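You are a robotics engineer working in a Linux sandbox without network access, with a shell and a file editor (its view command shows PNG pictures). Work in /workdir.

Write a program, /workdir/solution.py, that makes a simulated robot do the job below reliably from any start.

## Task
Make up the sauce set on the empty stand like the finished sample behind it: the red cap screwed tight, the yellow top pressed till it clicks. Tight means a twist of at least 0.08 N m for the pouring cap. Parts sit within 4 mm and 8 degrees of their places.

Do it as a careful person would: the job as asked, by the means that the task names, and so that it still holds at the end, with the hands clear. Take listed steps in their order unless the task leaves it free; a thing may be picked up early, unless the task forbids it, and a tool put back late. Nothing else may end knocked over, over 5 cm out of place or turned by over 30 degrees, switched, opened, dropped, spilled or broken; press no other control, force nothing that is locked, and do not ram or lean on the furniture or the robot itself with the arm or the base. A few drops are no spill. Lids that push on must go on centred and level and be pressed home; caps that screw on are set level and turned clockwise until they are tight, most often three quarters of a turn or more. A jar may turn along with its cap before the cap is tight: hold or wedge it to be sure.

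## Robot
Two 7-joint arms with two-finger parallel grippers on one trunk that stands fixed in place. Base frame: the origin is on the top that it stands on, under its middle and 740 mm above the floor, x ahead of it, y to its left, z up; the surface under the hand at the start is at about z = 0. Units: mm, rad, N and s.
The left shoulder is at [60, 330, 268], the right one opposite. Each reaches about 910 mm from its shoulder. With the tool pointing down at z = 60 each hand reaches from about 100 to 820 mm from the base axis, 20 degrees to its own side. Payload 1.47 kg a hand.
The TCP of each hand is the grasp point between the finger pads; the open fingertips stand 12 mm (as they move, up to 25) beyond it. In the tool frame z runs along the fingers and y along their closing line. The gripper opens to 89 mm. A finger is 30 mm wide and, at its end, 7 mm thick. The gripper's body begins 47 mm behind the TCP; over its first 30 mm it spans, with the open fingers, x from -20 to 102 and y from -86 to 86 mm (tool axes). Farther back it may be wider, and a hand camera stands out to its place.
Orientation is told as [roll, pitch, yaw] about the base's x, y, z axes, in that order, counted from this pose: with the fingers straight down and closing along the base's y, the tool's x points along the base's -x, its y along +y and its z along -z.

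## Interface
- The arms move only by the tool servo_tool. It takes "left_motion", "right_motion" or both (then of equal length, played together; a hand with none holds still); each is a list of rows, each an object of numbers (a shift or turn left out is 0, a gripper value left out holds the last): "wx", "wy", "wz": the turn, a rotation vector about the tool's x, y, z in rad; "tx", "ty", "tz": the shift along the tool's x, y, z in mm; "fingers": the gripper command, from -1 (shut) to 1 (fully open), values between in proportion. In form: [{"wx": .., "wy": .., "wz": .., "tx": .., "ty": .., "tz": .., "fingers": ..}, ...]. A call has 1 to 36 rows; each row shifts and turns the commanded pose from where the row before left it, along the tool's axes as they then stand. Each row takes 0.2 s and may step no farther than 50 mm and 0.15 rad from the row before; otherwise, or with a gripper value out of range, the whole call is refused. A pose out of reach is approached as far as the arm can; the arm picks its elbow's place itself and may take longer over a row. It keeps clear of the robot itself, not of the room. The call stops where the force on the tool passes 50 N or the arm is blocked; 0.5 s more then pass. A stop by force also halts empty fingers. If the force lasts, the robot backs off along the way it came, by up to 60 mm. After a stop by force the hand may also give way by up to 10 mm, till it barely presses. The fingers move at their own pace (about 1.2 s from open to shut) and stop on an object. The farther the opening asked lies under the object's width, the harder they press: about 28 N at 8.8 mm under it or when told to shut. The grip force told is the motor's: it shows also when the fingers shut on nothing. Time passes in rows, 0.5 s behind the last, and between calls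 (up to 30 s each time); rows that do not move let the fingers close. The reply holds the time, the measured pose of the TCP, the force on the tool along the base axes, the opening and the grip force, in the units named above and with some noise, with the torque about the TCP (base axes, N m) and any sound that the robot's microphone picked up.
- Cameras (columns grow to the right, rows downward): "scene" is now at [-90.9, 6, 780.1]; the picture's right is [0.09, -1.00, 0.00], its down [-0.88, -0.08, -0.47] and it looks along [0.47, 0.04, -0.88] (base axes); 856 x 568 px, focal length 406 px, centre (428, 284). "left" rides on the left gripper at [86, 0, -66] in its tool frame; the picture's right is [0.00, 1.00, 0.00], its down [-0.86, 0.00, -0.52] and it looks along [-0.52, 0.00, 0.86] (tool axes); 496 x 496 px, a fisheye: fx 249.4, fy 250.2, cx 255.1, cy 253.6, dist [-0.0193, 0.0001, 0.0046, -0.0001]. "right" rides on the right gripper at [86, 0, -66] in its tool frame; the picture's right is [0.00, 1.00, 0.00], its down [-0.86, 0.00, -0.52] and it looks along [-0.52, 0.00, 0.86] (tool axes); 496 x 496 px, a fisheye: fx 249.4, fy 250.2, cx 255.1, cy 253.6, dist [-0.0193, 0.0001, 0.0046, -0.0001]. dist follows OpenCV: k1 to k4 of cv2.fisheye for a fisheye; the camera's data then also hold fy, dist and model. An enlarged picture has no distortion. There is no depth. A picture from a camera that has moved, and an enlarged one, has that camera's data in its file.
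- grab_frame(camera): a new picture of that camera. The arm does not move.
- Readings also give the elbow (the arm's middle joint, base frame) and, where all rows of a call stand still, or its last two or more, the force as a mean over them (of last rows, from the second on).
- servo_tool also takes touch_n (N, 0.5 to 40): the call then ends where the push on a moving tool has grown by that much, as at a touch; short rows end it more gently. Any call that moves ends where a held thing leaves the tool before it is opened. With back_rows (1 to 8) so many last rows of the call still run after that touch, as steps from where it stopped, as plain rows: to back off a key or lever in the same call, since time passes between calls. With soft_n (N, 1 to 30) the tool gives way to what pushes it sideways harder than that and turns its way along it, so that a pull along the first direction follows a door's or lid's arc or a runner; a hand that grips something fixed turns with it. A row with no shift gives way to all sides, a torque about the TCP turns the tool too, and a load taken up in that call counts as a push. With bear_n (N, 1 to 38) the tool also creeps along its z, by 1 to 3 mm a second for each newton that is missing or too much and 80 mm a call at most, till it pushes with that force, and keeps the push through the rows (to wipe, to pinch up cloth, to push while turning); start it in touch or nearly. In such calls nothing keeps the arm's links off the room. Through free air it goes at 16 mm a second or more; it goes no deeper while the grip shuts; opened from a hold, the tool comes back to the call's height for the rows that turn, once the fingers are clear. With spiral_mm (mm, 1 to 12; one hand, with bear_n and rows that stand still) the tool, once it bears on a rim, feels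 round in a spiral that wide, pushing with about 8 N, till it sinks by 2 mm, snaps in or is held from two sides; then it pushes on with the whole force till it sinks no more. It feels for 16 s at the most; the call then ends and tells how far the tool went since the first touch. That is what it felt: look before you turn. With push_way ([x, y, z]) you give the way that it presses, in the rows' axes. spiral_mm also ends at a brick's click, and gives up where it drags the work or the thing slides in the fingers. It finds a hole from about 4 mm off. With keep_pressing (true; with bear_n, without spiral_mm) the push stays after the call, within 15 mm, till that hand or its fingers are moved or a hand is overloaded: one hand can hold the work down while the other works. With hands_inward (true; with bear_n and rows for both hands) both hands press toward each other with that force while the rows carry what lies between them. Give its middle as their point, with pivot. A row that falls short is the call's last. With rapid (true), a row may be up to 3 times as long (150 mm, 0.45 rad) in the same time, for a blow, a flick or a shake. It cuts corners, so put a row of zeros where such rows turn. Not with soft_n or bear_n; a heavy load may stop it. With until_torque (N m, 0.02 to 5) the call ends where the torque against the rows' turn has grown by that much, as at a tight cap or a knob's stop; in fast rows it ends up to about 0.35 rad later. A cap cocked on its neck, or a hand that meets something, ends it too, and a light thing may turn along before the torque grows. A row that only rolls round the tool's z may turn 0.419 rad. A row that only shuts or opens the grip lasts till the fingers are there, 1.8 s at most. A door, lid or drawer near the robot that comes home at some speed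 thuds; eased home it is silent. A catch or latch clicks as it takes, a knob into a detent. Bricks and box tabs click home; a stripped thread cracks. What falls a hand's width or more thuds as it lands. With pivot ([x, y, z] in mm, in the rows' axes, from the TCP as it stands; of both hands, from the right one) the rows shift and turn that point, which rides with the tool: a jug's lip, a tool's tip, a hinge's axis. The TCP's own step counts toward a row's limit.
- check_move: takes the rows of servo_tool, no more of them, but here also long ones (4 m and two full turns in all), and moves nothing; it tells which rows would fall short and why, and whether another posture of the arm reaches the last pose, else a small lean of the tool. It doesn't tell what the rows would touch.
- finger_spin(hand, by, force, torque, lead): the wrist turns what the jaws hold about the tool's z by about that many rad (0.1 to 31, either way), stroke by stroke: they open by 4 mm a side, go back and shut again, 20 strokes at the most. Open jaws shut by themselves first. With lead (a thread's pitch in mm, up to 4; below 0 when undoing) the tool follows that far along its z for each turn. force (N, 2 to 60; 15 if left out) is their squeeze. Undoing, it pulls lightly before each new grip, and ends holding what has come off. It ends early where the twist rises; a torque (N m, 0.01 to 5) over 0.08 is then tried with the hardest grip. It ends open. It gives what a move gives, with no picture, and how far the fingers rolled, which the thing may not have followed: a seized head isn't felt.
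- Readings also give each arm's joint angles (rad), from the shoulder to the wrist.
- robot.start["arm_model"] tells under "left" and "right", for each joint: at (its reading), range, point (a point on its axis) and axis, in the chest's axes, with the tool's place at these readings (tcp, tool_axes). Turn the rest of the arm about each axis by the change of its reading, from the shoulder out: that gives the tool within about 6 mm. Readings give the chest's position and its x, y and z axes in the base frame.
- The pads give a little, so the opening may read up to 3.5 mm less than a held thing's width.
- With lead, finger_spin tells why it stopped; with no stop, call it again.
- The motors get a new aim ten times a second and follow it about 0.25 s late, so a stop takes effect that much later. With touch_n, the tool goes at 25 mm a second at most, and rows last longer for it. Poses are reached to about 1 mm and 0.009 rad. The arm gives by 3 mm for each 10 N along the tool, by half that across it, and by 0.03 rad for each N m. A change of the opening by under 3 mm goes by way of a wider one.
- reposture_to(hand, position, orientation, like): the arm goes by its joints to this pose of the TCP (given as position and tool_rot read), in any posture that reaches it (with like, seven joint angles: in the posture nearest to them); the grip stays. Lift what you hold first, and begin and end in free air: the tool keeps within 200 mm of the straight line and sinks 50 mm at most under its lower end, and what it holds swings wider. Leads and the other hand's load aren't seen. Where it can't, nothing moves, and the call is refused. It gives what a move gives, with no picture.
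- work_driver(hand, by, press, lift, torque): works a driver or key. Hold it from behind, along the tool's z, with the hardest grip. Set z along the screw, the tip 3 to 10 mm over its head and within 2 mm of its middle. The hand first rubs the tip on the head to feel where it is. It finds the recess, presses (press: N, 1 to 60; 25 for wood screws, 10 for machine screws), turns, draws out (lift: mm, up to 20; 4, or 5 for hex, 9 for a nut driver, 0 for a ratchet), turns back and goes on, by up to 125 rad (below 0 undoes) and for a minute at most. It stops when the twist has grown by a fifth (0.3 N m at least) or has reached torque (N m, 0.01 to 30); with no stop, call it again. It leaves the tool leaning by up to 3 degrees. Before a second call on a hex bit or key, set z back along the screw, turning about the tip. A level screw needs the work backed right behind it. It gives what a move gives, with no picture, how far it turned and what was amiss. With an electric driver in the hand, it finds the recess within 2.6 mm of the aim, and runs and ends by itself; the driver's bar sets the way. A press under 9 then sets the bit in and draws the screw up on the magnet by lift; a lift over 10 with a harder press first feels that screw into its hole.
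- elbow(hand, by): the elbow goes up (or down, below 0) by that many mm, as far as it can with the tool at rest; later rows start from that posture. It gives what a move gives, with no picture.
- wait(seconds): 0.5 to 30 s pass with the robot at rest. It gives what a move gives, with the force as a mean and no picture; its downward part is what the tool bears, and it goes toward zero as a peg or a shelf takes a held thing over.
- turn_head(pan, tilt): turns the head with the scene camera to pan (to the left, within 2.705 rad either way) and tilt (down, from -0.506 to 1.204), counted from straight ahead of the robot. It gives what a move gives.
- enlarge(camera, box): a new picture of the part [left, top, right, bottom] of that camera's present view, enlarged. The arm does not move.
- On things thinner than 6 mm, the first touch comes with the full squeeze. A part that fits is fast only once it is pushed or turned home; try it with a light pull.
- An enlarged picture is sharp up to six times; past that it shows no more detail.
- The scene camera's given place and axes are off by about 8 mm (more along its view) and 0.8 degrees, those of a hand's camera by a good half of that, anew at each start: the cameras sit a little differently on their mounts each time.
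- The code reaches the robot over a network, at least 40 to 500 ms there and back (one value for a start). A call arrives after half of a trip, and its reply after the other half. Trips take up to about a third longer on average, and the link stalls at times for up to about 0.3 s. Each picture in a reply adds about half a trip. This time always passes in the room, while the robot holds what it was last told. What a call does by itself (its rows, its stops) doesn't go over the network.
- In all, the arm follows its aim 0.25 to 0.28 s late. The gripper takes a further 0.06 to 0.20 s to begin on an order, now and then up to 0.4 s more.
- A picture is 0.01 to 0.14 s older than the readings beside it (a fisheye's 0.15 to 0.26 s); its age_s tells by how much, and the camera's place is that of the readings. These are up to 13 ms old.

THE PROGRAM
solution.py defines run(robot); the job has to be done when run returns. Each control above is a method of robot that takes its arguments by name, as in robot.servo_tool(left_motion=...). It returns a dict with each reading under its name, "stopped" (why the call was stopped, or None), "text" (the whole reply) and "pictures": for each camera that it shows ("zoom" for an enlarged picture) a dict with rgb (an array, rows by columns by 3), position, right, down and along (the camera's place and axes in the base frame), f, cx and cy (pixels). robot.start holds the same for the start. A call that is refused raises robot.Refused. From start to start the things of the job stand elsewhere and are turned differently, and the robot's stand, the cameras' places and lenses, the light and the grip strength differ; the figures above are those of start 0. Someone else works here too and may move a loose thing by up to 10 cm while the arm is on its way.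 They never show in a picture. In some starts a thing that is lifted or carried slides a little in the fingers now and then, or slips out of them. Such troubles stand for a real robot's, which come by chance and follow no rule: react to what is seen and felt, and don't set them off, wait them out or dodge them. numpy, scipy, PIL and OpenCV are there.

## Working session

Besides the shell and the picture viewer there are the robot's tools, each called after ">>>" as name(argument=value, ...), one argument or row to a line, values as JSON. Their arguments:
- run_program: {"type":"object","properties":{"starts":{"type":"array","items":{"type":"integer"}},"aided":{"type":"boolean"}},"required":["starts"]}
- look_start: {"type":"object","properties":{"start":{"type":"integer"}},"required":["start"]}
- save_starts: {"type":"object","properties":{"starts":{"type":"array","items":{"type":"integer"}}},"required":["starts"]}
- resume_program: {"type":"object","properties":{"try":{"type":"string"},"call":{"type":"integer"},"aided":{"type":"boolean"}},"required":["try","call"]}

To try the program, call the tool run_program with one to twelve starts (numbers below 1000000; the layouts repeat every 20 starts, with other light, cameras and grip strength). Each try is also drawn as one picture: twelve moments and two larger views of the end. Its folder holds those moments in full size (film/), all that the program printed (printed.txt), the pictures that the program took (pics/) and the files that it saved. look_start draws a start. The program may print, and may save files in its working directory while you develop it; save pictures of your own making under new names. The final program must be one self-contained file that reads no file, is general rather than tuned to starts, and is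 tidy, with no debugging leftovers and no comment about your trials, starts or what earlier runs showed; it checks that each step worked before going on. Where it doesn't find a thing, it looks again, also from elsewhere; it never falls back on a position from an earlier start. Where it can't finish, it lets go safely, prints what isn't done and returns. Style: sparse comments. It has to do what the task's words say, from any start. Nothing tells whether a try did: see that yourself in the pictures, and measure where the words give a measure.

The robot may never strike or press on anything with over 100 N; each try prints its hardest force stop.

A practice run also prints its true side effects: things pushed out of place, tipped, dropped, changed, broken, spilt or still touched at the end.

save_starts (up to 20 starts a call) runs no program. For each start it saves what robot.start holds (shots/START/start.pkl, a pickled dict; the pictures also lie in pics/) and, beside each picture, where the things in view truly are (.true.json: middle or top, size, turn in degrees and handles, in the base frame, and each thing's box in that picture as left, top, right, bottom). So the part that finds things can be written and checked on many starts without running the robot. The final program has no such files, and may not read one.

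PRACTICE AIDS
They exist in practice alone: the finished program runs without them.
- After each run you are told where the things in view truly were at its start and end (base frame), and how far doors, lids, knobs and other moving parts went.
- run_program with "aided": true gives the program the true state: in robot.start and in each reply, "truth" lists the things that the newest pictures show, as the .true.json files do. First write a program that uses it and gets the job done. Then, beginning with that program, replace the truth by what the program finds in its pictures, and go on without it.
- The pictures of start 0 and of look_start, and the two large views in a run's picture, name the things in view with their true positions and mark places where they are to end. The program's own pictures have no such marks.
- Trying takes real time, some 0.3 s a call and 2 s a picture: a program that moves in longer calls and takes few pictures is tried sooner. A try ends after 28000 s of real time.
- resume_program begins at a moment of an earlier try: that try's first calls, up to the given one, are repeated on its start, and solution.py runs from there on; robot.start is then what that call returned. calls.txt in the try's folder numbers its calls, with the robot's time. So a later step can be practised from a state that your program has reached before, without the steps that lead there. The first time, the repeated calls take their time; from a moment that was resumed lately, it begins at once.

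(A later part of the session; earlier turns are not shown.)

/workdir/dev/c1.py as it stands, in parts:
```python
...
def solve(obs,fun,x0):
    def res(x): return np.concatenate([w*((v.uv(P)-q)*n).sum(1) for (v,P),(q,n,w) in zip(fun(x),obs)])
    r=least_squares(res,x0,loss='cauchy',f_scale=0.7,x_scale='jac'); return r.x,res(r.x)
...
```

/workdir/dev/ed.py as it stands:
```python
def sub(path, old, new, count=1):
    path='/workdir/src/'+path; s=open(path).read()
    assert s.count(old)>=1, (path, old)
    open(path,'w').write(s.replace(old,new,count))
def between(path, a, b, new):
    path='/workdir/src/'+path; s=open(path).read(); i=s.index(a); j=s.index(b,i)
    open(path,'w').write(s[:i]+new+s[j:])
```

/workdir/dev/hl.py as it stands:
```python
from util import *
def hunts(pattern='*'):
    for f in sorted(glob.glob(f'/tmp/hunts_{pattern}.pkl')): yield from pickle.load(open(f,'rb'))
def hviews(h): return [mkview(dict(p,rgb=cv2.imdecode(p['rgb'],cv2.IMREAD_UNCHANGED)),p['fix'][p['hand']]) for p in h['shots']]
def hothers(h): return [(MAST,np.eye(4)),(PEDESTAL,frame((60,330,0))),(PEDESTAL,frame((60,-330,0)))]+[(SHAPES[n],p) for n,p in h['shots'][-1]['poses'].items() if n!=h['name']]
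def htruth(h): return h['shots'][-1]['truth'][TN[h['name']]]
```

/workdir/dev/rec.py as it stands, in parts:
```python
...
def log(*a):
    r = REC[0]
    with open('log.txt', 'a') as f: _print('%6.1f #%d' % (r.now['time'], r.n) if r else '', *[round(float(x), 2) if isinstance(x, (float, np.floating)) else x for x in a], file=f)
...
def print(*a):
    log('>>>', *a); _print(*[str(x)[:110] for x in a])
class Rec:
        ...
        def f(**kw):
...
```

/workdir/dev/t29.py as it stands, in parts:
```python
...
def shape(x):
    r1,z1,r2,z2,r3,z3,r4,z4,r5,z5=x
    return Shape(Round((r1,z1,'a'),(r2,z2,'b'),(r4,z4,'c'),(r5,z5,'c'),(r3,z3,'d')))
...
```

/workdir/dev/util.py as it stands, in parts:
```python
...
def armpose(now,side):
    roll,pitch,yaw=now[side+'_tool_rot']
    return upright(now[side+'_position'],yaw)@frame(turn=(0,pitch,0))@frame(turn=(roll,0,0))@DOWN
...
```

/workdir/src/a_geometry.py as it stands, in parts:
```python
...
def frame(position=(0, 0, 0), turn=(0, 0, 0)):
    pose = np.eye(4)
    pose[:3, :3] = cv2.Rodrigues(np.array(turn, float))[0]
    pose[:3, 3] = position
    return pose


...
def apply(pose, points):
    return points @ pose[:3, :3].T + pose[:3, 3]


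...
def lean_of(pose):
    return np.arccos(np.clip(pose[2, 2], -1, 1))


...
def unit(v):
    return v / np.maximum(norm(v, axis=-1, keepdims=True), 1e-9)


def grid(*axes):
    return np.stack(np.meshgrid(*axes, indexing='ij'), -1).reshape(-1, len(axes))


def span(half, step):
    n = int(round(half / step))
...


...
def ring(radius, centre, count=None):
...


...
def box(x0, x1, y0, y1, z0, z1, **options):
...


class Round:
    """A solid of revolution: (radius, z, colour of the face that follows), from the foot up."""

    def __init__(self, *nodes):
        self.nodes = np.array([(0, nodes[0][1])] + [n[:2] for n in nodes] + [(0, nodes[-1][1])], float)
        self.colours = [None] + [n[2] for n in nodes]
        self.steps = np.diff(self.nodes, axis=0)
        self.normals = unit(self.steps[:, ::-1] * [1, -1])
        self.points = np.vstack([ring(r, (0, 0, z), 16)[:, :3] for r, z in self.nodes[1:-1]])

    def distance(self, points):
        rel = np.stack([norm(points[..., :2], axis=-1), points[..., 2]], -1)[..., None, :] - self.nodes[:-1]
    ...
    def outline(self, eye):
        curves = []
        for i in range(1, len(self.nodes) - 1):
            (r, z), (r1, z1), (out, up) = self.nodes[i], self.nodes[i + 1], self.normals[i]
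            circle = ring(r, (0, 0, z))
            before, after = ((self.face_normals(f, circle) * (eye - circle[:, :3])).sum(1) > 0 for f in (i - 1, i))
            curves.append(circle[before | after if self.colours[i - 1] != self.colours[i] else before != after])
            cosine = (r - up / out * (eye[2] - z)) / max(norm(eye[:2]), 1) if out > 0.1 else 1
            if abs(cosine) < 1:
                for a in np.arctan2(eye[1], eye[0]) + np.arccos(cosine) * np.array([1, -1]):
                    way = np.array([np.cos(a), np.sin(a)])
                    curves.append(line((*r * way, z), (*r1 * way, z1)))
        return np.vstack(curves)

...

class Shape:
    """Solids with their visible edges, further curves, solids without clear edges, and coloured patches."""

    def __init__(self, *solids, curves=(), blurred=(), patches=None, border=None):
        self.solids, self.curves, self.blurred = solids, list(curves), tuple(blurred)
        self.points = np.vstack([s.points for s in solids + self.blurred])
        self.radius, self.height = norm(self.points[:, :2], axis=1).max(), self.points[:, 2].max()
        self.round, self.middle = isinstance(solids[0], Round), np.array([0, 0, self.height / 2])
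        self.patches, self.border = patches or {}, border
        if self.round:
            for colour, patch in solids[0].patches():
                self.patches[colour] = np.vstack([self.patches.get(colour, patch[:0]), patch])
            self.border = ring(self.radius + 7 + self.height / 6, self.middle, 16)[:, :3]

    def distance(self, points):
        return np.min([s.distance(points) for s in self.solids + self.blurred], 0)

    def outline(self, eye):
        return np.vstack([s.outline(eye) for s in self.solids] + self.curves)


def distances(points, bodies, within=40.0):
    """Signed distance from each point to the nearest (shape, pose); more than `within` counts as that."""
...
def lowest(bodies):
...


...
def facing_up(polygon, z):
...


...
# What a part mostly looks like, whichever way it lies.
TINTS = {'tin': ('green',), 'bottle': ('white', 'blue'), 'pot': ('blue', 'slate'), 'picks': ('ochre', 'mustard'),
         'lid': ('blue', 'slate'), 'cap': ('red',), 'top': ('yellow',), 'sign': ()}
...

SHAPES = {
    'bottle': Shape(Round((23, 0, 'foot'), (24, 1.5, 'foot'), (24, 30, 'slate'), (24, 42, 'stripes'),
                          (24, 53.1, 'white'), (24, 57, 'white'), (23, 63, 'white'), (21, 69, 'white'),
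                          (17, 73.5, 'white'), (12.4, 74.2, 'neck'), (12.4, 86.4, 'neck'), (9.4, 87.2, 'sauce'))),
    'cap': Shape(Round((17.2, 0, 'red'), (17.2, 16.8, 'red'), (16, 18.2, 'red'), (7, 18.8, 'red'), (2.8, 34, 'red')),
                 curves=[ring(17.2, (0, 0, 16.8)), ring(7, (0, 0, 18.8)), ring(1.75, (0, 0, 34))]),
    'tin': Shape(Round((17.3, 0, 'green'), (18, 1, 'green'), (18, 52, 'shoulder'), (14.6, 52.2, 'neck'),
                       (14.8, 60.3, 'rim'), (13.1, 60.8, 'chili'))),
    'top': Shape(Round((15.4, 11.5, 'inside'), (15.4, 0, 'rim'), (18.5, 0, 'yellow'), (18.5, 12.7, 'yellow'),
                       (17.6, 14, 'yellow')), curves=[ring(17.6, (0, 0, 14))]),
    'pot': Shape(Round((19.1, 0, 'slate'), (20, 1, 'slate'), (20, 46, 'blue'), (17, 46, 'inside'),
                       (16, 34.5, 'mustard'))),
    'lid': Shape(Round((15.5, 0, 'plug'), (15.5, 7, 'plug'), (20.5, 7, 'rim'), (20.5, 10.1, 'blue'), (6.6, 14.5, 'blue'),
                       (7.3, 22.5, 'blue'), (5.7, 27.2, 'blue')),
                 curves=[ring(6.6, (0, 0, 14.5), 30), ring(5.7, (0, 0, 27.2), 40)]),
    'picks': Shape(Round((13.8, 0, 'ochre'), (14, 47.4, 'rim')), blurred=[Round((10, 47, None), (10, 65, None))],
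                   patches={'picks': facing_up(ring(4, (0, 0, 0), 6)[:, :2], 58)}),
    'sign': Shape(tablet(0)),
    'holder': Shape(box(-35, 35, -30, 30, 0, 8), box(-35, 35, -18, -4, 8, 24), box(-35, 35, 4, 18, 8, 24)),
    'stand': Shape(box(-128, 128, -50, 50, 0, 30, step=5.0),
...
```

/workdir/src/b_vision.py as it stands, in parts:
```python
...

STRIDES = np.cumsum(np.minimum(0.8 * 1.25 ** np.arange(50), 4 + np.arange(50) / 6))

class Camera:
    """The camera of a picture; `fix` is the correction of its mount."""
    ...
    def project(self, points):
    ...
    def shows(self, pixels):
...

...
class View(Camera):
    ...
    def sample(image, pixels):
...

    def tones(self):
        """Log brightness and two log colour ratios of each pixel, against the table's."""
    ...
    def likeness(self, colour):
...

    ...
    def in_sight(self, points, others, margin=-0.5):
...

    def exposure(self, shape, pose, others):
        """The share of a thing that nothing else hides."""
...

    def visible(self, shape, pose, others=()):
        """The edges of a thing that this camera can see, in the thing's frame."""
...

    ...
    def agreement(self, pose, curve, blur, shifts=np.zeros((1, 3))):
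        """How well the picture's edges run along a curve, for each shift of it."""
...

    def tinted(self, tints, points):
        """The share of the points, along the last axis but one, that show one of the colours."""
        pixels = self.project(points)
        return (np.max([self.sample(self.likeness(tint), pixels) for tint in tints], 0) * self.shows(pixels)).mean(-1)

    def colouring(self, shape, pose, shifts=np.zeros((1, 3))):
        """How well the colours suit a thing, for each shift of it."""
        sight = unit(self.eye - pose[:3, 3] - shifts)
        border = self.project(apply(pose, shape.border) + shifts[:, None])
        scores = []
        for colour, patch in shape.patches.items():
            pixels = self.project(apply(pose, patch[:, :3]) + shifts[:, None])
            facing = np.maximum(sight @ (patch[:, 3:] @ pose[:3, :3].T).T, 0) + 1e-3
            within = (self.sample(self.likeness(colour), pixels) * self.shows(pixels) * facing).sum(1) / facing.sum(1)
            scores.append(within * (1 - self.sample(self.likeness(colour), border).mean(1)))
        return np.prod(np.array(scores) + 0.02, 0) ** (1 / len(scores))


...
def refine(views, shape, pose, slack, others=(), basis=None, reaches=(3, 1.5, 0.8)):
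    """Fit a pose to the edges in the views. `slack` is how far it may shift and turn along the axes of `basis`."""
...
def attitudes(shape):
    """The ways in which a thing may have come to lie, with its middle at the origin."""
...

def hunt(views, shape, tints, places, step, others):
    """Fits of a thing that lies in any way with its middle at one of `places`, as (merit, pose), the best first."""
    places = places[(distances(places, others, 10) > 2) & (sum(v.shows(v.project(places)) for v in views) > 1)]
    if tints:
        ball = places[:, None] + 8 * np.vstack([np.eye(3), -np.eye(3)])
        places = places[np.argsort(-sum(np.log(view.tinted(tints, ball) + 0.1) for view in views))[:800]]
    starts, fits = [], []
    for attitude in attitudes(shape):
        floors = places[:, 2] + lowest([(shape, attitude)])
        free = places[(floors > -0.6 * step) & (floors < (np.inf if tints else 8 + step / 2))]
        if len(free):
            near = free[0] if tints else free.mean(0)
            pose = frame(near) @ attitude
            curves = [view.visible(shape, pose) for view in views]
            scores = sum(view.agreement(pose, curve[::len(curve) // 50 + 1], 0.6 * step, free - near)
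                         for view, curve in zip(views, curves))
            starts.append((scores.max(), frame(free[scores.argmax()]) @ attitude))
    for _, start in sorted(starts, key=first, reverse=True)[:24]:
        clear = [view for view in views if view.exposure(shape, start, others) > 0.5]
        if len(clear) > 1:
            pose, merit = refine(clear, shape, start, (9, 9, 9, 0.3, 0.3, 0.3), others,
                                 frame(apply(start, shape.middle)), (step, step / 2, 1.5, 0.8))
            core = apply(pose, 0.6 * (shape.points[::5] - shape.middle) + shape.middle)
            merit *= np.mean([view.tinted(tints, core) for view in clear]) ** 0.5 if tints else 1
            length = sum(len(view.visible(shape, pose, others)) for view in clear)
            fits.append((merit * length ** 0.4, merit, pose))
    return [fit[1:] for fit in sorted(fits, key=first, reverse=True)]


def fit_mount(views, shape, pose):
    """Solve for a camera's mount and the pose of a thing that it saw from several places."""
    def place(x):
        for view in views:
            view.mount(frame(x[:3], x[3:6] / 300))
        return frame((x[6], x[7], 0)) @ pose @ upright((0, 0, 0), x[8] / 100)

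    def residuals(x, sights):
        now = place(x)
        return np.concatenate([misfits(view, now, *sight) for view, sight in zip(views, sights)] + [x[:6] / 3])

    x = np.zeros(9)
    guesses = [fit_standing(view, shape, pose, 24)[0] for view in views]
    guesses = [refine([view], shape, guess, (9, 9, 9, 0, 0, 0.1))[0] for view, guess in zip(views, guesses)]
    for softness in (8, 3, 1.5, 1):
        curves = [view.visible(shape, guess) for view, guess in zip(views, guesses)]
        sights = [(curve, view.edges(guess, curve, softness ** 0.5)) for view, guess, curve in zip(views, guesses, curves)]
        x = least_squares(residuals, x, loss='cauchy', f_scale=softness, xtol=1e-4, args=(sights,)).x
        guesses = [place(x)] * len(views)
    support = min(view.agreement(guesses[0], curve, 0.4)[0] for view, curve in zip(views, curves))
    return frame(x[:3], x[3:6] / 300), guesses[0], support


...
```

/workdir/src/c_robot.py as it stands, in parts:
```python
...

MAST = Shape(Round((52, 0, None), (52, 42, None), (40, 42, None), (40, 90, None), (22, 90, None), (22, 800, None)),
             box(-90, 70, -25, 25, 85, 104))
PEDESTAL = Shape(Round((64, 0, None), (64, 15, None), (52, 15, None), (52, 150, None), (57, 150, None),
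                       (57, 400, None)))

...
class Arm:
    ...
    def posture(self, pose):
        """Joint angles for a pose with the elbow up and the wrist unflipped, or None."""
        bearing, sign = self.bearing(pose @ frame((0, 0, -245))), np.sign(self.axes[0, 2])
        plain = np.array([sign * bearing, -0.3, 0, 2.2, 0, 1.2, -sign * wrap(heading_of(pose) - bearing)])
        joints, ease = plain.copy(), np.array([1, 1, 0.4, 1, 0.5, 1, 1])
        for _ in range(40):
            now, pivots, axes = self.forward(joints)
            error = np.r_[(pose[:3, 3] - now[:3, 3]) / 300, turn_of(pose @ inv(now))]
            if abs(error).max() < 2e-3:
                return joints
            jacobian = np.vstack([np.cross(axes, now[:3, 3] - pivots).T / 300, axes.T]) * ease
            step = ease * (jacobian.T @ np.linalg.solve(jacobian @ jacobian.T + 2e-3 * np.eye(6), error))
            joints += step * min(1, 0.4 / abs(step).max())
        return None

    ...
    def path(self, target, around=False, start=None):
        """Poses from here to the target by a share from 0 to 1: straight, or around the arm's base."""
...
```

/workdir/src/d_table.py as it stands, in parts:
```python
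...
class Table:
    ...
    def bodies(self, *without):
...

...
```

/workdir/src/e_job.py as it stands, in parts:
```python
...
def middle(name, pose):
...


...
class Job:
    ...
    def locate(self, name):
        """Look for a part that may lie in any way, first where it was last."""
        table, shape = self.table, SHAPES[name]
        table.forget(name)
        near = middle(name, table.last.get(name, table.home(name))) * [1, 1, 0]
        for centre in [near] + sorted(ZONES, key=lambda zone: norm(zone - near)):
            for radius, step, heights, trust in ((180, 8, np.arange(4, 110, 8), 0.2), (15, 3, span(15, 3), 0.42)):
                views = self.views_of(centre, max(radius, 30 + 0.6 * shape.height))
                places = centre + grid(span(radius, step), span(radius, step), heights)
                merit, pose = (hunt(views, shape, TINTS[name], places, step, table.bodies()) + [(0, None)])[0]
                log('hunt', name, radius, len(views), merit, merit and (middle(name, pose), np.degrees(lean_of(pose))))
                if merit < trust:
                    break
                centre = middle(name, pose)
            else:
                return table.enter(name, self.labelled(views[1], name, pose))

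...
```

View /workdir/dev/m.png

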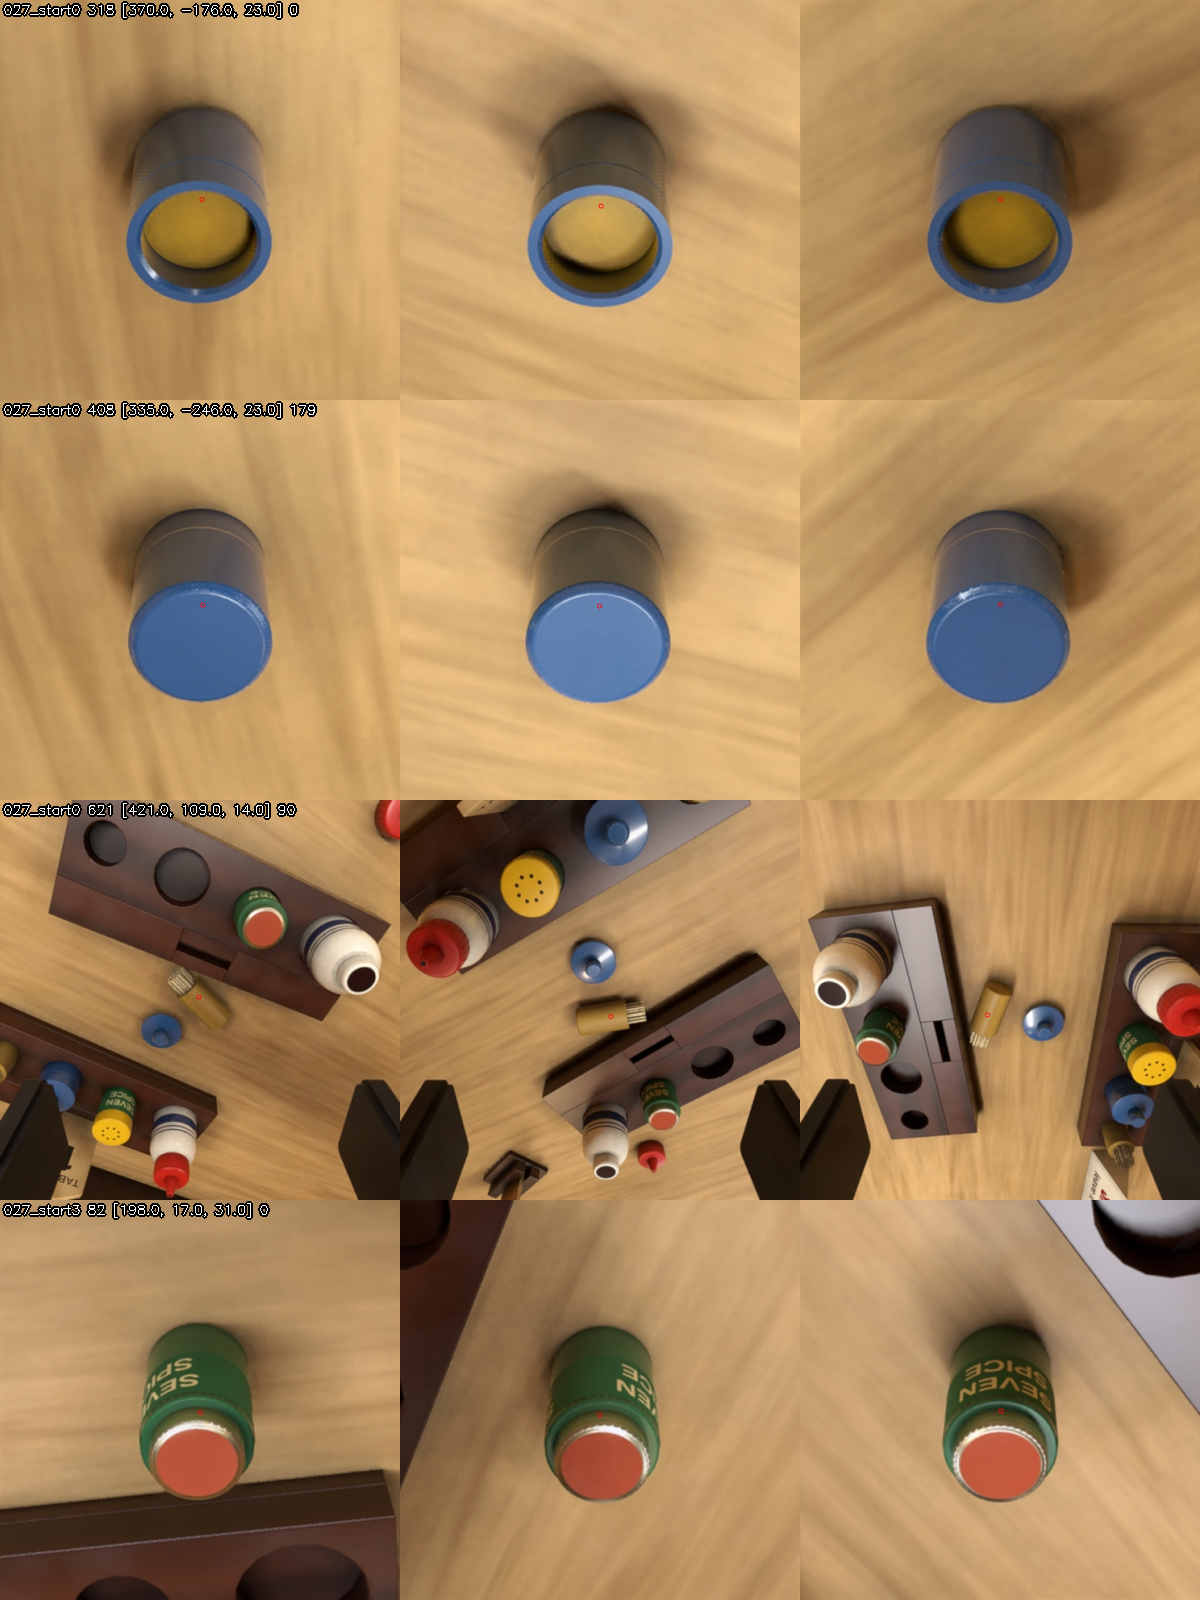

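```bash
cd /workdir; export OMP_NUM_THREADS=1 OPENBLAS_NUM_THREADS=1; cat > dev/t34.py <<'E'
from hl import *
for h in hunts('027*'):
    t=htruth(h)
    if h['radius']==180 and h['name']=='picks' and h['n'] in (621,649,322,398,444) or (h['radius']==15 and h['n'] in (78,364,318,408,394,438,765,720,622)):
        V=hviews(h); c=np.array(t['centre']); print(h['run'],h['n'],h['name'],t['tilt'],h['merit'])
        for v in V:
            q=v.project(c+grid(span(4,4),span(4,4),[0])); raw=np.log(v.sample(v.rgb,q)+10)
            print('   ',v.sample(v.tones(),q).mean(0),{k:round(float(v.sample(v.likeness(k),q).mean()),2) for k in TINTS[h['name']]+('table',)},'ref',(np.array([raw.mean(1),raw[:,0]-raw[:,1],raw[:,2]-raw[:,1]]).T-v.sample(v.tones(),q)).mean(0))
E
python3 dev/t34.py
```

```text
027_start0 78 tin 90 0.51
    [-0.3  -0.72  0.  ] {'green': 0.35, 'table': 0.0} ref [ 4.75  0.3  -0.49]
    [-0.52 -0.66 -0.04] {'green': 0.65, 'table': 0.0} ref [ 5.    0.25 -0.41]
    [-0.07 -0.55  0.08] {'green': 0.28, 'table': 0.0} ref [ 4.82  0.26 -0.46]
027_start0 318 pot 0 0.5
    [-0.28 -0.16 -0.09] {'blue': 0.34, 'slate': 0.06, 'table': 0.0} ref [ 4.95  0.23 -0.43]
    [-0.12 -0.06 -0.08] {'blue': 0.14, 'slate': 0.13, 'table': 0.16} ref [ 5.14  0.2  -0.38]
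    [-0.49 -0.05 -0.42] {'blue': 0.22, 'slate': 0.1, 'table': 0.04} ref [ 4.92  0.24 -0.44]
027_start0 364 pot 90 0.65
    [-0.   -0.44  0.66] {'blue': 0.86, 'slate': 0.1, 'table': 0.0} ref [ 4.94  0.23 -0.42]
    [-0.42 -0.43  0.65] {'blue': 0.98, 'slate': 0.2, 'table': 0.0} ref [ 5.23  0.2  -0.36]
    [-0.22 -0.46  0.7 ] {'blue': 0.98, 'slate': 0.12, 'table': 0.0} ref [ 5.05  0.22 -0.42]
027_start0 408 pot 179 0.78
    [-0.28 -0.55  0.76] {'blue': 0.94, 'slate': 0.07, 'table': 0.0} ref [ 5.04  0.22 -0.43]
    [-0.27 -0.44  0.64] {'blue': 1.0, 'slate': 0.17, 'table': 0.0} ref [ 5.21  0.19 -0.36]
    [-0.42 -0.52  0.75] {'blue': 0.96, 'slate': 0.09, 'table': 0.0} ref [ 5.04  0.22 -0.42]
027_start0 621 picks 90 0.2
    [-0.11  0.01 -0.17] {'ochre': 0.22, 'mustard': 0.68, 'table': 0.29} ref [ 4.77  0.28 -0.46]
    [-0.11 -0.   -0.2 ] {'ochre': 0.3, 'mustard': 0.67, 'table': 0.32} ref [ 4.94  0.25 -0.42]
    [-0.11 -0.   -0.1 ] {'ochre': 0.16, 'mustard': 0.41, 'table': 0.58} ref [ 5.04  0.24 -0.43]
027_start0 649 picks 90 0.19
    [-0.32 -0.   -0.17] {'ochre': 0.46, 'mustard': 0.75, 'table': 0.18} ref [ 4.99  0.23 -0.43]
    [-0.16  0.03 -0.03] {'ochre': 0.01, 'mustard': 0.06, 'table': 0.94} ref [ 5.18  0.2  -0.38]
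    [-0.96  0.2   0.15] {'ochre': 0.07, 'mustard': 0.11, 'table': 0.02} ref [ 4.97  0.23 -0.43]
027_start1 322 picks 90 0.62
    [-0.33  0.03 -0.16] {'ochre': 0.4, 'mustard': 0.71, 'table': 0.25} ref [ 4.94  0.27 -0.47]
    [-0.13  0.   -0.26] {'ochre': 0.38, 'mustard': 0.89, 'table': 0.09} ref [ 5.11  0.26 -0.45]
    [-0.05 -0.02 -0.11] {'ochre': 0.14, 'mustard': 0.47, 'table': 0.51} ref [ 5.11  0.24 -0.43]
027_start1 364 picks 90 0.61
    [-0.09 -0.01 -0.15] {'ochre': 0.17, 'mustard': 0.62, 'table': 0.36} ref [ 4.82  0.3  -0.49]
    [-0.13  0.   -0.24] {'ochre': 0.38, 'mustard': 0.78, 'table': 0.19} ref [ 5.11  0.25 -0.43]
    [-0.04 -0.02 -0.15] {'ochre': 0.18, 'mustard': 0.59, 'table': 0.4} ref [ 5.05  0.25 -0.43]
027_start1 398 picks 0 0.62
    [-0.29 -0.04 -0.11] {'ochre': 0.2, 'mustard': 0.69, 'table': 0.25} ref [ 5.    0.29 -0.51]
    [-0.94  0.1  -0.2 ] {'ochre': 0.45, 'mustard': 0.24, 'table': 0.16} ref [ 5.03  0.27 -0.47]
    [-0.49  0.04 -0.15] {'ochre': 0.39, 'mustard': 0.46, 'table': 0.36} ref [ 5.06  0.27 -0.47]
027_start1 444 picks 0 0.63
    [-0.27 -0.   -0.13] {'ochre': 0.28, 'mustard': 0.55, 'table': 0.36} ref [ 5.12  0.25 -0.47]
    [-0.35 -0.01 -0.09] {'ochre': 0.23, 'mustard': 0.35, 'table': 0.52} ref [ 5.07  0.26 -0.46]
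    [-0.58  0.05 -0.14] {'ochre': 0.29, 'mustard': 0.34, 'table': 0.39} ref [ 5.07  0.24 -0.43]
027_start1 720 top 180 0.88
    [-0.05  0.01 -0.68] {'yellow': 0.99, 'table': 0.0} ref [ 4.94  0.24 -0.46]
    [ 0.03 -0.   -0.25] {'yellow': 0.88, 'table': 0.07} ref [ 5.05  0.22 -0.4 ]
    [-0.15  0.02 -0.88] {'yellow': 0.96, 'table': 0.0} ref [ 4.87  0.27 -0.48]
027_start1 765 top 90 0.7
    [-0.3   0.04 -0.97] {'yellow': 0.8, 'table': 0.0} ref [ 4.99  0.24 -0.46]
    [-1.04  0.21 -0.98] {'yellow': 0.24, 'table': 0.01} ref [ 5.17  0.21 -0.42]
    [-0.15  0.02 -0.91] {'yellow': 0.86, 'table': 0.0} ref [ 5.02  0.24 -0.45]
027_start2 622 cap 0 0.77
    [-0.96  1.21  0.07] {'red': 0.85, 'table': 0.0} ref [ 4.84  0.35 -0.51]
    [-1.07  1.23  0.02] {'red': 0.77, 'table': 0.0} ref [ 4.96  0.31 -0.5 ]
    [-1.32  1.12 -0.07] {'red': 0.4, 'table': 0.0} ref [ 5.04  0.3  -0.43]
027_start3 394 bottle 92 0.67
    [ 0.43 -0.22  0.44] {'white': 0.28, 'blue': 0.45, 'table': 0.01} ref [ 4.98  0.19 -0.41]
    [-0.22 -0.25  0.51] {'white': 0.39, 'blue': 0.68, 'table': 0.01} ref [ 5.24  0.16 -0.34]
    [-0.04 -0.29  0.55] {'white': 0.24, 'blue': 0.76, 'table': 0.0} ref [ 5.16  0.18 -0.39]
027_start3 438 bottle 0 0.6
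    [ 0.36 -0.17  0.32] {'white': 0.83, 'blue': 0.29, 'table': 0.02} ref [ 5.03  0.19 -0.4 ]
    [ 0.14 -0.11  0.22] {'white': 0.92, 'blue': 0.2, 'table': 0.08} ref [ 5.24  0.16 -0.34]
    [ 0.25 -0.15  0.28] {'white': 0.94, 'blue': 0.27, 'table': 0.03} ref [ 5.06  0.17 -0.37]
```

```bash
cd /workdir; export OMP_NUM_THREADS=1 OPENBLAS_NUM_THREADS=1; cat > /tmp/e3.py <<'E'
import sys; sys.path.insert(0,'dev')
from ed import *
A='a_geometry.py'; B='b_vision.py'
sub(A,'''    """A solid of revolution: (radius, z, colour of the face that follows), from the foot up."""

    def __init__(self, *nodes):''','''    """A solid of revolution: its underside's colour, then (radius, z, colour of the next face) from the foot up."""

    def __init__(self, underside, *nodes):''')
sub(A,"self.colours = [None] + [n[2] for n in nodes]","self.colours = [underside] + [n[2] for n in nodes]")
sub(A,"""            curves.append(circle[before | after if self.colours[i - 1] != self.colours[i] else before != after])""",
"""            marked = i == 1 or self.colours[i - 1] != self.colours[i]
            curves.append(circle[before | after if marked else before != after])""")
between(A,"SHAPES = {","    'sign': Shape(","""SHAPES = {
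    'bottle': Shape(Round('white', (23, 0, 'foot'), (24, 1.5, 'foot'), (24, 30, 'slate'), (24, 42, 'stripes'),
                          (24, 53.1, 'white'), (24, 57, 'white'), (23, 63, 'white'), (21, 69, 'white'),
                          (17, 73.5, 'white'), (12.4, 74.2, 'neck'), (12.4, 86.4, 'neck'), (9.4, 87.2, 'sauce'))),
    'cap': Shape(Round('red', (17.2, 0, 'red'), (17.2, 16.8, 'red'), (16, 18.2, 'red'), (7, 18.8, 'red'), (2.8, 34, 'red')),
                 curves=[ring(17.2, (0, 0, 16.8)), ring(7, (0, 0, 18.8)), ring(1.75, (0, 0, 34))]),
    'tin': Shape(Round('green', (17.3, 0, 'green'), (18, 1, 'green'), (18, 52, 'shoulder'), (14.6, 52.2, 'neck'),
                       (14.8, 60.3, 'rim'), (13.1, 60.8, 'chili'))),
    'top': Shape(Round('yellow', (15.4, 11.5, 'inside'), (15.4, 0, 'rim'), (18.5, 0, 'yellow'), (18.5, 12.7, 'yellow'),
                       (17.6, 14, 'yellow')), curves=[ring(17.6, (0, 0, 14))]),
    'pot': Shape(Round('blue', (19.1, 0, 'slate'), (20, 1, 'slate'), (20, 46, 'blue'), (17, 46, 'inside'),
                       (16, 34.5, 'mustard'))),
    'lid': Shape(Round('blue', (15.5, 0, 'plug'), (15.5, 7, 'plug'), (20.5, 7, 'rim'), (20.5, 10.1, 'blue'),
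                       (6.6, 14.5, 'blue'), (7.3, 22.5, 'blue'), (5.7, 27.2, 'blue')),
                 curves=[ring(6.6, (0, 0, 14.5), 30), ring(5.7, (0, 0, 27.2), 40)]),
    'picks': Shape(Round('ochre', (13.8, 0, 'ochre'), (14, 47.4, 'rim')),
                   blurred=[Round(None, (10, 47, None), (10, 65, None))],
                   patches={'picks': facing_up(ring(4, (0, 0, 0), 6)[:, :2], 58)}),
""")
sub(A,"'bottle': ('white', 'blue')","'bottle': ('white', 'blue', 'slate')")
sub('c_robot.py',"""MAST = Shape(Round((52, 0, None), (52, 42, None), (40, 42, None), (40, 90, None), (22, 90, None), (22, 800, None)),
             box(-90, 70, -25, 25, 85, 104))
PEDESTAL = Shape(Round((64, 0, None), (64, 15, None), (52, 15, None), (52, 150, None), (57, 150, None),
                       (57, 400, None)))""","""MAST = Shape(plain((52, 0), (52, 42), (40, 42), (40, 90), (22, 90), (22, 800)), box(-90, 70, -25, 25, 85, 104))
PEDESTAL = Shape(plain((64, 0), (64, 15), (52, 15), (52, 150), (57, 150), (57, 400)))""")
sub(A,"""                   blurred=[Round(None, (10, 47, None), (10, 65, None))],
""","")
sub(A,"(14, 47.4, 'rim')),\n","(14, 47.4, 'rim')), blurred=[plain((10, 47), (10, 65))],\n")
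sub(A,'''class Shape:
''','''def plain(*nodes):
    return Round(None, *[(*node, None) for node in nodes])


class Shape:
''')
sub('c_robot.py',"plain = np.array([sign","joints = np.array([sign")
sub('c_robot.py',"joints, ease = plain.copy(), np.array([1, 1, 0.4, 1, 0.5, 1, 1])","ease = np.array([1, 1, 0.4, 1, 0.5, 1, 1])")
between(B,"    def tinted(self","    def colouring(",'''    def tinted(self, tints, points):
        """How well each point shows one of the colours."""
        pixels = self.project(points)
        return np.max([self.sample(self.likeness(tint), pixels) for tint in tints], 0) * self.shows(pixels)

    def paint(self, shape, tints, pose, others):
        """How well the faces in sight show their colours, however the thing lies."""
        scores, weights = [1], [1e-6]
        for colour, patch in shape.patches.items():
            points = apply(pose, patch[:, :3])
            facing = (unit(self.eye - points) * (patch[:, 3:] @ pose[:3, :3].T)).sum(1).clip(0)
            weights.extend(facing * self.in_sight(points, others + [(shape, pose)]))
            scores.extend(self.tinted(tints if colour in tints else [colour], points))
        return np.average(scores, weights=weights)

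''')
between(B,"def hunt(","def fit_mount(",'''def hunt(views, shape, tints, places, step, others):
    """The best fit of a thing that lies in any way with its middle at one of `places`, as (merit, pose)."""
    room = distances(places, others, 70)
    places, room = (a[(room > 2) & (sum(view.shows(view.project(places)) for view in views) > 1)] for a in (places, room))
    hues = np.ones(len(places))
    for view in views if tints else ():
        hues *= view.tinted(tints, places[:, None] + 8 * np.vstack([np.eye(3), -np.eye(3)])).mean(1) + 0.1
    starts, best = [], (0, 0, None)
    for attitude in attitudes(shape):
        floors = places[:, 2] + lowest([(shape, attitude)])
        resting = np.flatnonzero((floors > -0.6 * step) & ((floors < 0.6 * step) | (room < places[:, 2] - floors + step)))
        if len(resting):
            resting = resting[np.argsort(-hues[resting])[:400 if tints else None]]
            near = places[resting[0]] if tints else places[resting].mean(0)
            curves = [view.visible(shape, frame(near) @ attitude) for view in views]
            scores = hues[resting] ** 0.2 * sum(
                view.agreement(frame(near) @ attitude, curve[::len(curve) // 50 + 1], 0.6 * step, places[resting] - near)
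                for view, curve in zip(views, curves))
            starts.append((scores.max(), frame(places[resting[scores.argmax()]]) @ attitude))
    for _, start in sorted(starts, key=first, reverse=True)[:24]:
        clear = [view for view in views if view.exposure(shape, start, others) > 0.5]
        if len(clear) > 1:
            pose, merit = refine(clear, shape, start, (9, 9, 9, 0.3, 0.3, 0.3), others,
                                 frame(apply(start, shape.middle)), (step, step / 2, 1.5, 0.8))
            merit *= np.mean([view.paint(shape, tints, pose, others) for view in clear]) ** 0.5
            length = sum(len(view.visible(shape, pose, others)) for view in clear)
            if DEBUG: DEBUG.append((merit * length ** 0.4, merit, pose))
            if lowest([(shape, pose)]) > -3.5:
                best = max(best, (merit * length ** 0.4, merit, pose), key=first)
    return best[1:]


''')
sub(B,"STRIDES = ","DEBUG = []\nSTRIDES = ")
sub('e_job.py',"(hunt(views, shape, TINTS[name], places, step, table.bodies()) + [(0, None)])[0]","hunt(views, shape, TINTS[name], places, step, table.bodies())")
E
python3 /tmp/e3.py; cat > dev/t35.py <<'E'
from hl import *
import util
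part,of=int(sys.argv[1]),int(sys.argv[2]); pat=sys.argv[3] if len(sys.argv)>3 else '*'; only=sys.argv[4:] ; seen={}
for i,h in enumerate(hunts(pat)):
    t=htruth(h); c=np.array(t['centre']); name=h['name']; sh=SHAPES[name]
    if only and name not in only: continue
    v=Camera(dict(h['shots'][0],rgb=np.zeros((496,496,3)))); v2=Camera(dict(h['shots'][-1],rgb=np.zeros((496,496,3))))
    A=[np.eye(3)-np.outer(w.inward[2,:3],w.inward[2,:3]) for w in (v,v2)]; centre=np.linalg.solve(sum(A),A[0]@v.eye+A[1]@v2.eye)
    inside=abs(centre-c)[:2].max()<(170 if h['radius']==180 else 14)
    key=(h['run'],name,t['tilt']//20,h['radius'],inside); seen[key]=seen.get(key,0)+1
    if seen[key]>(2 if inside else 3) or i%of!=part: continue
    r,step,hs=((180,8,np.arange(4,110,8)) if h['radius']==180 else (15,3,span(15,3)))
    if r==180: centre[2]=0
    elif inside: centre=c+[2,-1,2.5]
    t0=time.time(); DEBUG[:]=[(0,0,np.eye(4))]
    m,p=hunt(hviews(h),sh,TINTS[name],centre+grid(span(r,step),span(r,step),hs),step,hothers(h))
    if p is None: print(h['run'],h['n'],name,r,inside,'none'); continue
    e=norm(middle(name,p)-c); dl=abs(np.degrees(lean_of(p))-t['tilt'])
    alt=max([f for f in DEBUG if f[0]==0 or lowest([(sh,f[2])])>-3.5 and (f[2][:3,2]@p[:3,2]<0.9 or norm(middle(name,f[2])-middle(name,p))>10)],key=first)
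    top=max(f[0] for f in DEBUG if f[2] is p) 
    print(h['run'][4:],h['n'],name,r,'true',t['tilt'] if inside else 'OUT','merit %.2f err %.1f dlean %.0f alt %.2f t %.0f'%(m,e,dl,alt[0]/max(top,1e-6),time.time()-t0),'BAD' if inside and (e>3 or dl>6) else '',flush=True)
E
(python3 dev/t35.py 0 2 > /tmp/a.txt 2>&1 &  python3 dev/t35.py 1 2 > /tmp/b.txt 2>&1; wait); sort -k3,3 -k4,4n /tmp/a.txt /tmp/b.txt
```

```text
                   ~~~~~~~~~~~^^^^^^^^^^^^^^^^^^^^^^^^^^^^^
            ~~~~~~~~~~~^^^^^^^^^^^^^^^^^^^^^^^^^^^^^^^^^^^^^^^^^^^^^^^^^^^^^^^^^^^^^^^^^
        ~~~~^^^^^^^^^^^^^^^^^^^^^^^^^^^^^^^^^^^^^^^^^^^^^^^^^^^^^^^^^^^^^^^^^^^^^^^^^^^^^^^^^^^^
    m,p=hunt(hviews(h),sh,TINTS[name],centre+grid(span(r,step),span(r,step),hs),step,hothers(h))
cv2.error: OpenCV(4.12.0) /io/opencv/modules/imgproc/src/imgwarp.cpp:1703: error: (-215:Assertion failed) !_map1.empty() in function 'remap'
start1 219 bottle 15 true 0 merit 0.71 err 0.8 dlean 1 alt 0.29 t 16 
start2 120 bottle 15 true 0 merit 0.68 err 1.1 dlean 0 alt 0.34 t 17 
start3 394 bottle 15 true 92 merit 0.63 err 0.4 dlean 0 alt 0.52 t 16 
start3 438 bottle 15 true 0 merit 0.67 err 0.7 dlean 1 alt 0.32 t 16 
027_start0 808 cap 15 False none
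start0 772 cap 15 true OUT merit 0.06 err 1148.5 dlean 100 alt 0.00 t 4 
start0 790 cap 15 true OUT merit 0.08 err 1160.3 dlean 110 alt 0.00 t 4 
start2 622 cap 15 true OUT merit 0.29 err 8.7 dlean 137 alt 0.80 t 7 
start3 695 cap 15 true 0 merit 0.74 err 0.6 dlean 1 alt 0.39 t 9 
    values = cv2.remap(image, padded, None, cv2.INTER_LINEAR, borderMode=cv2.BORDER_REPLICATE)
start1 541 lid 15 true 0 merit 0.77 err 0.6 dlean 0 alt 0.39 t 11 
start2 540 lid 15 true 0 merit 0.77 err 0.5 dlean 0 alt 0.32 t 11 
start3 614 lid 15 true 0 merit 0.77 err 1.1 dlean 1 alt 0.14 t 11 
  File "/workdir/dev/t35.py", line 16, in <module>
  File "/workdir/src/b_vision.py", line 67, in sample
  File "/workdir/src/b_vision.py", line 157, in tinted
  File "/workdir/src/b_vision.py", line 272, in hunt
027_start0 687 picks 15 False none
027_start0 706 picks 15 False none
start1 331 picks 15 true 90 merit 0.64 err 0.8 dlean 0 alt 0.87 t 6 
start1 364 picks 15 true 90 merit 0.63 err 0.9 dlean 1 alt 0.86 t 7 
start1 407 picks 15 true 0 merit 0.69 err 0.6 dlean 0 alt 0.20 t 6 
start1 453 picks 15 true 0 merit 0.77 err 0.9 dlean 0 alt 0.26 t 6 
start48 189 picks 15 true 0 merit 0.64 err 1.6 dlean 1 alt 0.19 t 7 
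start0 621 picks 180 true 90 merit 0.24 err 148.2 dlean 36 alt 0.99 t 7 BAD
start0 630 picks 180 true 90 merit 0.24 err 147.3 dlean 26 alt 0.74 t 6 BAD
start0 649 picks 180 true OUT merit 0.18 err 353.9 dlean 41 alt 1.00 t 6 
start0 668 picks 180 true OUT merit 0.26 err 281.2 dlean 35 alt 0.78 t 7 
start48 179 picks 180 true 0 merit 0.69 err 1.2 dlean 0 alt 0.33 t 7 
    return np.max([self.sample(self.likeness(tint), pixels) for tint in tints], 0) * self.shows(pixels)
027_start2 197 pot 15 False none
027_start2 240 pot 15 False none
027_start2 283 pot 15 False none
start0 1155 pot 15 true 180 merit 0.75 err 1.0 dlean 2 alt 0.50 t 10 
start0 274 pot 15 true 90 merit 0.49 err 1.1 dlean 2 alt 0.90 t 11 
start0 318 pot 15 true 0 merit 0.67 err 0.9 dlean 1 alt 0.62 t 11 
start0 364 pot 15 true 90 merit 0.58 err 1.6 dlean 1 alt 0.94 t 11 
start0 408 pot 15 true 179 merit 0.77 err 1.1 dlean 1 alt 0.50 t 11 
start0 497 pot 15 true 0 merit 0.69 err 0.4 dlean 0 alt 0.62 t 11 
start2 370 pot 15 true 90 merit 0.63 err 0.1 dlean 0 alt 0.83 t 10 
start2 415 pot 15 true 0 merit 0.73 err 0.4 dlean 0 alt 0.60 t 10 
start0 264 pot 180 true 90 merit 0.65 err 1.7 dlean 1 alt 0.90 t 12 
start0 309 pot 180 true 0 merit 0.80 err 0.8 dlean 0 alt 0.65 t 11 
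start0 355 pot 180 true 90 merit 0.69 err 0.8 dlean 0 alt 0.97 t 11 
start0 399 pot 180 true 179 merit 0.85 err 0.6 dlean 1 alt 0.60 t 11 
start0 488 pot 180 true 0 merit 0.81 err 0.4 dlean 0 alt 0.64 t 11 
Traceback (most recent call last):
start48 471 sign 15 true 0 merit 0.74 err 1.4 dlean 0 alt 0.45 t 10 
start48 462 sign 180 true 0 merit 0.73 err 1.4 dlean 0 alt 0.71 t 29 
start0 123 tin 15 true 90 merit 0.59 err 1.1 dlean 0 alt 0.54 t 13 
start0 169 tin 15 true 0 merit 0.82 err 1.2 dlean 0 alt 0.46 t 14 
start0 78 tin 15 true 90 merit 0.53 err 1.1 dlean 0 alt 0.59 t 12 
start1 124 tin 15 true 0 merit 0.83 err 1.6 dlean 0 alt 0.43 t 12 
start1 80 tin 15 true 90 merit 0.71 err 1.0 dlean 0 alt 0.49 t 10 
start3 124 tin 15 true 0 merit 0.81 err 1.0 dlean 0 alt 0.48 t 12 
start3 170 tin 15 true 90 merit 0.63 err 0.7 dlean 0 alt 0.46 t 10 
start3 82 tin 15 true 0 merit 0.74 err 1.6 dlean 2 alt 0.54 t 12 
start41 79 tin 15 true 0 merit 0.82 err 1.4 dlean 0 alt 0.45 t 12 
start0 114 tin 180 true 90 merit 0.32 err 8.9 dlean 1 alt 0.69 t 13 BAD
start0 160 tin 180 true 0 merit 0.84 err 1.3 dlean 0 alt 0.57 t 13 
start0 69 tin 180 true 90 merit 0.62 err 1.0 dlean 0 alt 0.55 t 13 
start41 70 tin 180 true 0 merit 0.83 err 1.1 dlean 0 alt 0.66 t 12 
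start0 908 top 15 true 0 merit 0.72 err 0.5 dlean 3 alt 0.75 t 9 
start1 720 top 15 true 180 merit 0.86 err 0.8 dlean 0 alt 0.81 t 9 
start1 765 top 15 true 90 merit 0.74 err 0.4 dlean 0 alt 0.84 t 9 
start1 807 top 15 true 0 merit 0.85 err 0.9 dlean 0 alt 0.68 t 9 
start2 771 top 15 true 0 merit 0.75 err 0.7 dlean 0 alt 0.71 t 8 
    hues *= view.tinted(tints, places[:, None] + 8 * np.vstack([np.eye(3), -np.eye(3)])).mean(1) + 0.1
```

```bash
cd /workdir; ps aux | grep -c "t35.p[y]"; sed -n '/^def attitudes/,/^def fit_mount/p' src/b_vision.py; ls /tmp/hunts_*
```

```text
0
def attitudes(shape):
    """The ways in which a thing may have come to lie, with its middle at the origin."""
    if shape.round:
        ways = [((0, lean, 0), max(1, round(24 * np.sin(lean)))) for lean in rad(np.arange(0, 181, 15))]
    else:
        ways = [(turn, 48) for turn in ((np.pi / 2, 0, 0), (0, np.pi / 2, 0), (0, 0, 0))]
    return [upright((0, 0, 0), 2 * np.pi * k / count) @ frame(turn=turn) @ frame(-shape.middle)
            for turn, count in ways for k in range(count)]


def hunt(views, shape, tints, places, step, others):
    """The best fit of a thing that lies in any way with its middle at one of `places`, as (merit, pose)."""
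    room = distances(places, others, 70)
    places, room = (a[(room > 2) & (sum(view.shows(view.project(places)) for view in views) > 1)] for a in (places, room))
    hues = np.ones(len(places))
    for view in views if tints else ():
        hues *= view.tinted(tints, places[:, None] + 8 * np.vstack([np.eye(3), -np.eye(3)])).mean(1) + 0.1
    starts, best = [], (0, 0, None)
    for attitude in attitudes(shape):
        floors = places[:, 2] + lowest([(shape, attitude)])
        resting = np.flatnonzero((floors > -0.6 * step) & ((floors < 0.6 * step) | (room < places[:, 2] - floors + step)))
        if len(resting):
            resting = resting[np.argsort(-hues[resting])[:400 if tints else None]]
            near = places[resting[0]] if tints else places[resting].mean(0)
            curves = [view.visible(shape, frame(near) @ attitude) for view in views]
            scores = hues[resting] ** 0.2 * sum(
                view.agreement(frame(near) @ attitude, curve[::len(curve) // 50 + 1], 0.6 * step, places[resting] - near)
                for view, curve in zip(views, curves))
            starts.append((scores.max(), frame(places[resting[scores.argmax()]]) @ attitude))
    for _, start in sorted(starts, key=first, reverse=True)[:24]:
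        clear = [view for view in views if view.exposure(shape, start, others) > 0.5]
        if len(clear) > 1:
            pose, merit = refine(clear, shape, start, (9, 9, 9, 0.3, 0.3, 0.3), others,
                                 frame(apply(start, shape.middle)), (step, step / 2, 1.5, 0.8))
            merit *= np.mean([view.paint(shape, tints, pose, others) for view in clear]) ** 0.5
            length = sum(len(view.visible(shape, pose, others)) for view in clear)
            if DEBUG: DEBUG.append((merit * length ** 0.4, merit, pose))
            if lowest([(shape, pose)]) > -3.5:
                best = max(best, (merit * length ** 0.4, merit, pose), key=first)
    return best[1:]


def fit_mount(views, shape, pose):
/tmp/hunts_026_start41.pkl
/tmp/hunts_026_start46.pkl
/tmp/hunts_026_start48.pkl
/tmp/hunts_026_start58.pkl
/tmp/hunts_027_start0.pkl
/tmp/hunts_027_start1.pkl
/tmp/hunts_027_start2.pkl
/tmp/hunts_027_start3.pkl
```

```bash
cd /workdir; export OMP_NUM_THREADS=1 OPENBLAS_NUM_THREADS=1; cat >> dev/hl.py <<'E'
def hcentre(h):
    p=h['shots'][len(h['shots'])//2]; a=armpose(p['now'],p['hand']); return (a[:3,3]-h.get('out',90)*a[:3,0])*[1,1,0]
E
cat > dev/t36.py <<'E'
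from hl import *
h=[h for h in hunts('027_start0') if h['n']==621][0]; V=hviews(h); c=np.array(htruth(h)['centre']); sh=SHAPES['picks']; others=hothers(h); tints=TINTS['picks']
places=hcentre(h)+grid(span(180,8),span(180,8),np.arange(4,110,8)); room=distances(places,others,70); places=places[room>2]
hues=np.ones(len(places))
for v in V: hues*=v.tinted(tints,places[:,None]+8*np.vstack([np.eye(3),-np.eye(3)])).mean(1)+0.1
i=norm(places-c,axis=1).argmin(); print(hcentre(h),places[i],hues[i],(hues>hues[i]).sum(),hues.max(),places[np.argsort(-hues)[:2000:200]])
ims=[np.clip(np.max([v.likeness(t) for t in tints],0)*255,0,255).astype(np.uint8) for v in V]; ims2=[np.clip(v.likeness('table')*255,0,255).astype(np.uint8) for v in V]
cv2.imwrite('dev/m.png',np.vstack([np.hstack(ims),np.hstack(ims2)]))
E
python3 dev/t36.py
```

```text
[432.98 115.69   0.  ] [424.98 107.69  12.  ] 0.591453561754008 10 0.7664380842536928 [[560.98  91.69  84.  ]
 [328.98   3.69  36.  ]
 [392.98  83.69 100.  ]
 [376.98  43.69  36.  ]
 [328.98 -20.31  52.  ]
 [432.98  91.69   4.  ]
 [368.98  67.69  60.  ]
 [552.98 -12.31  68.  ]
 [392.98 123.69  44.  ]
 [544.98 115.69 108.  ]]
```

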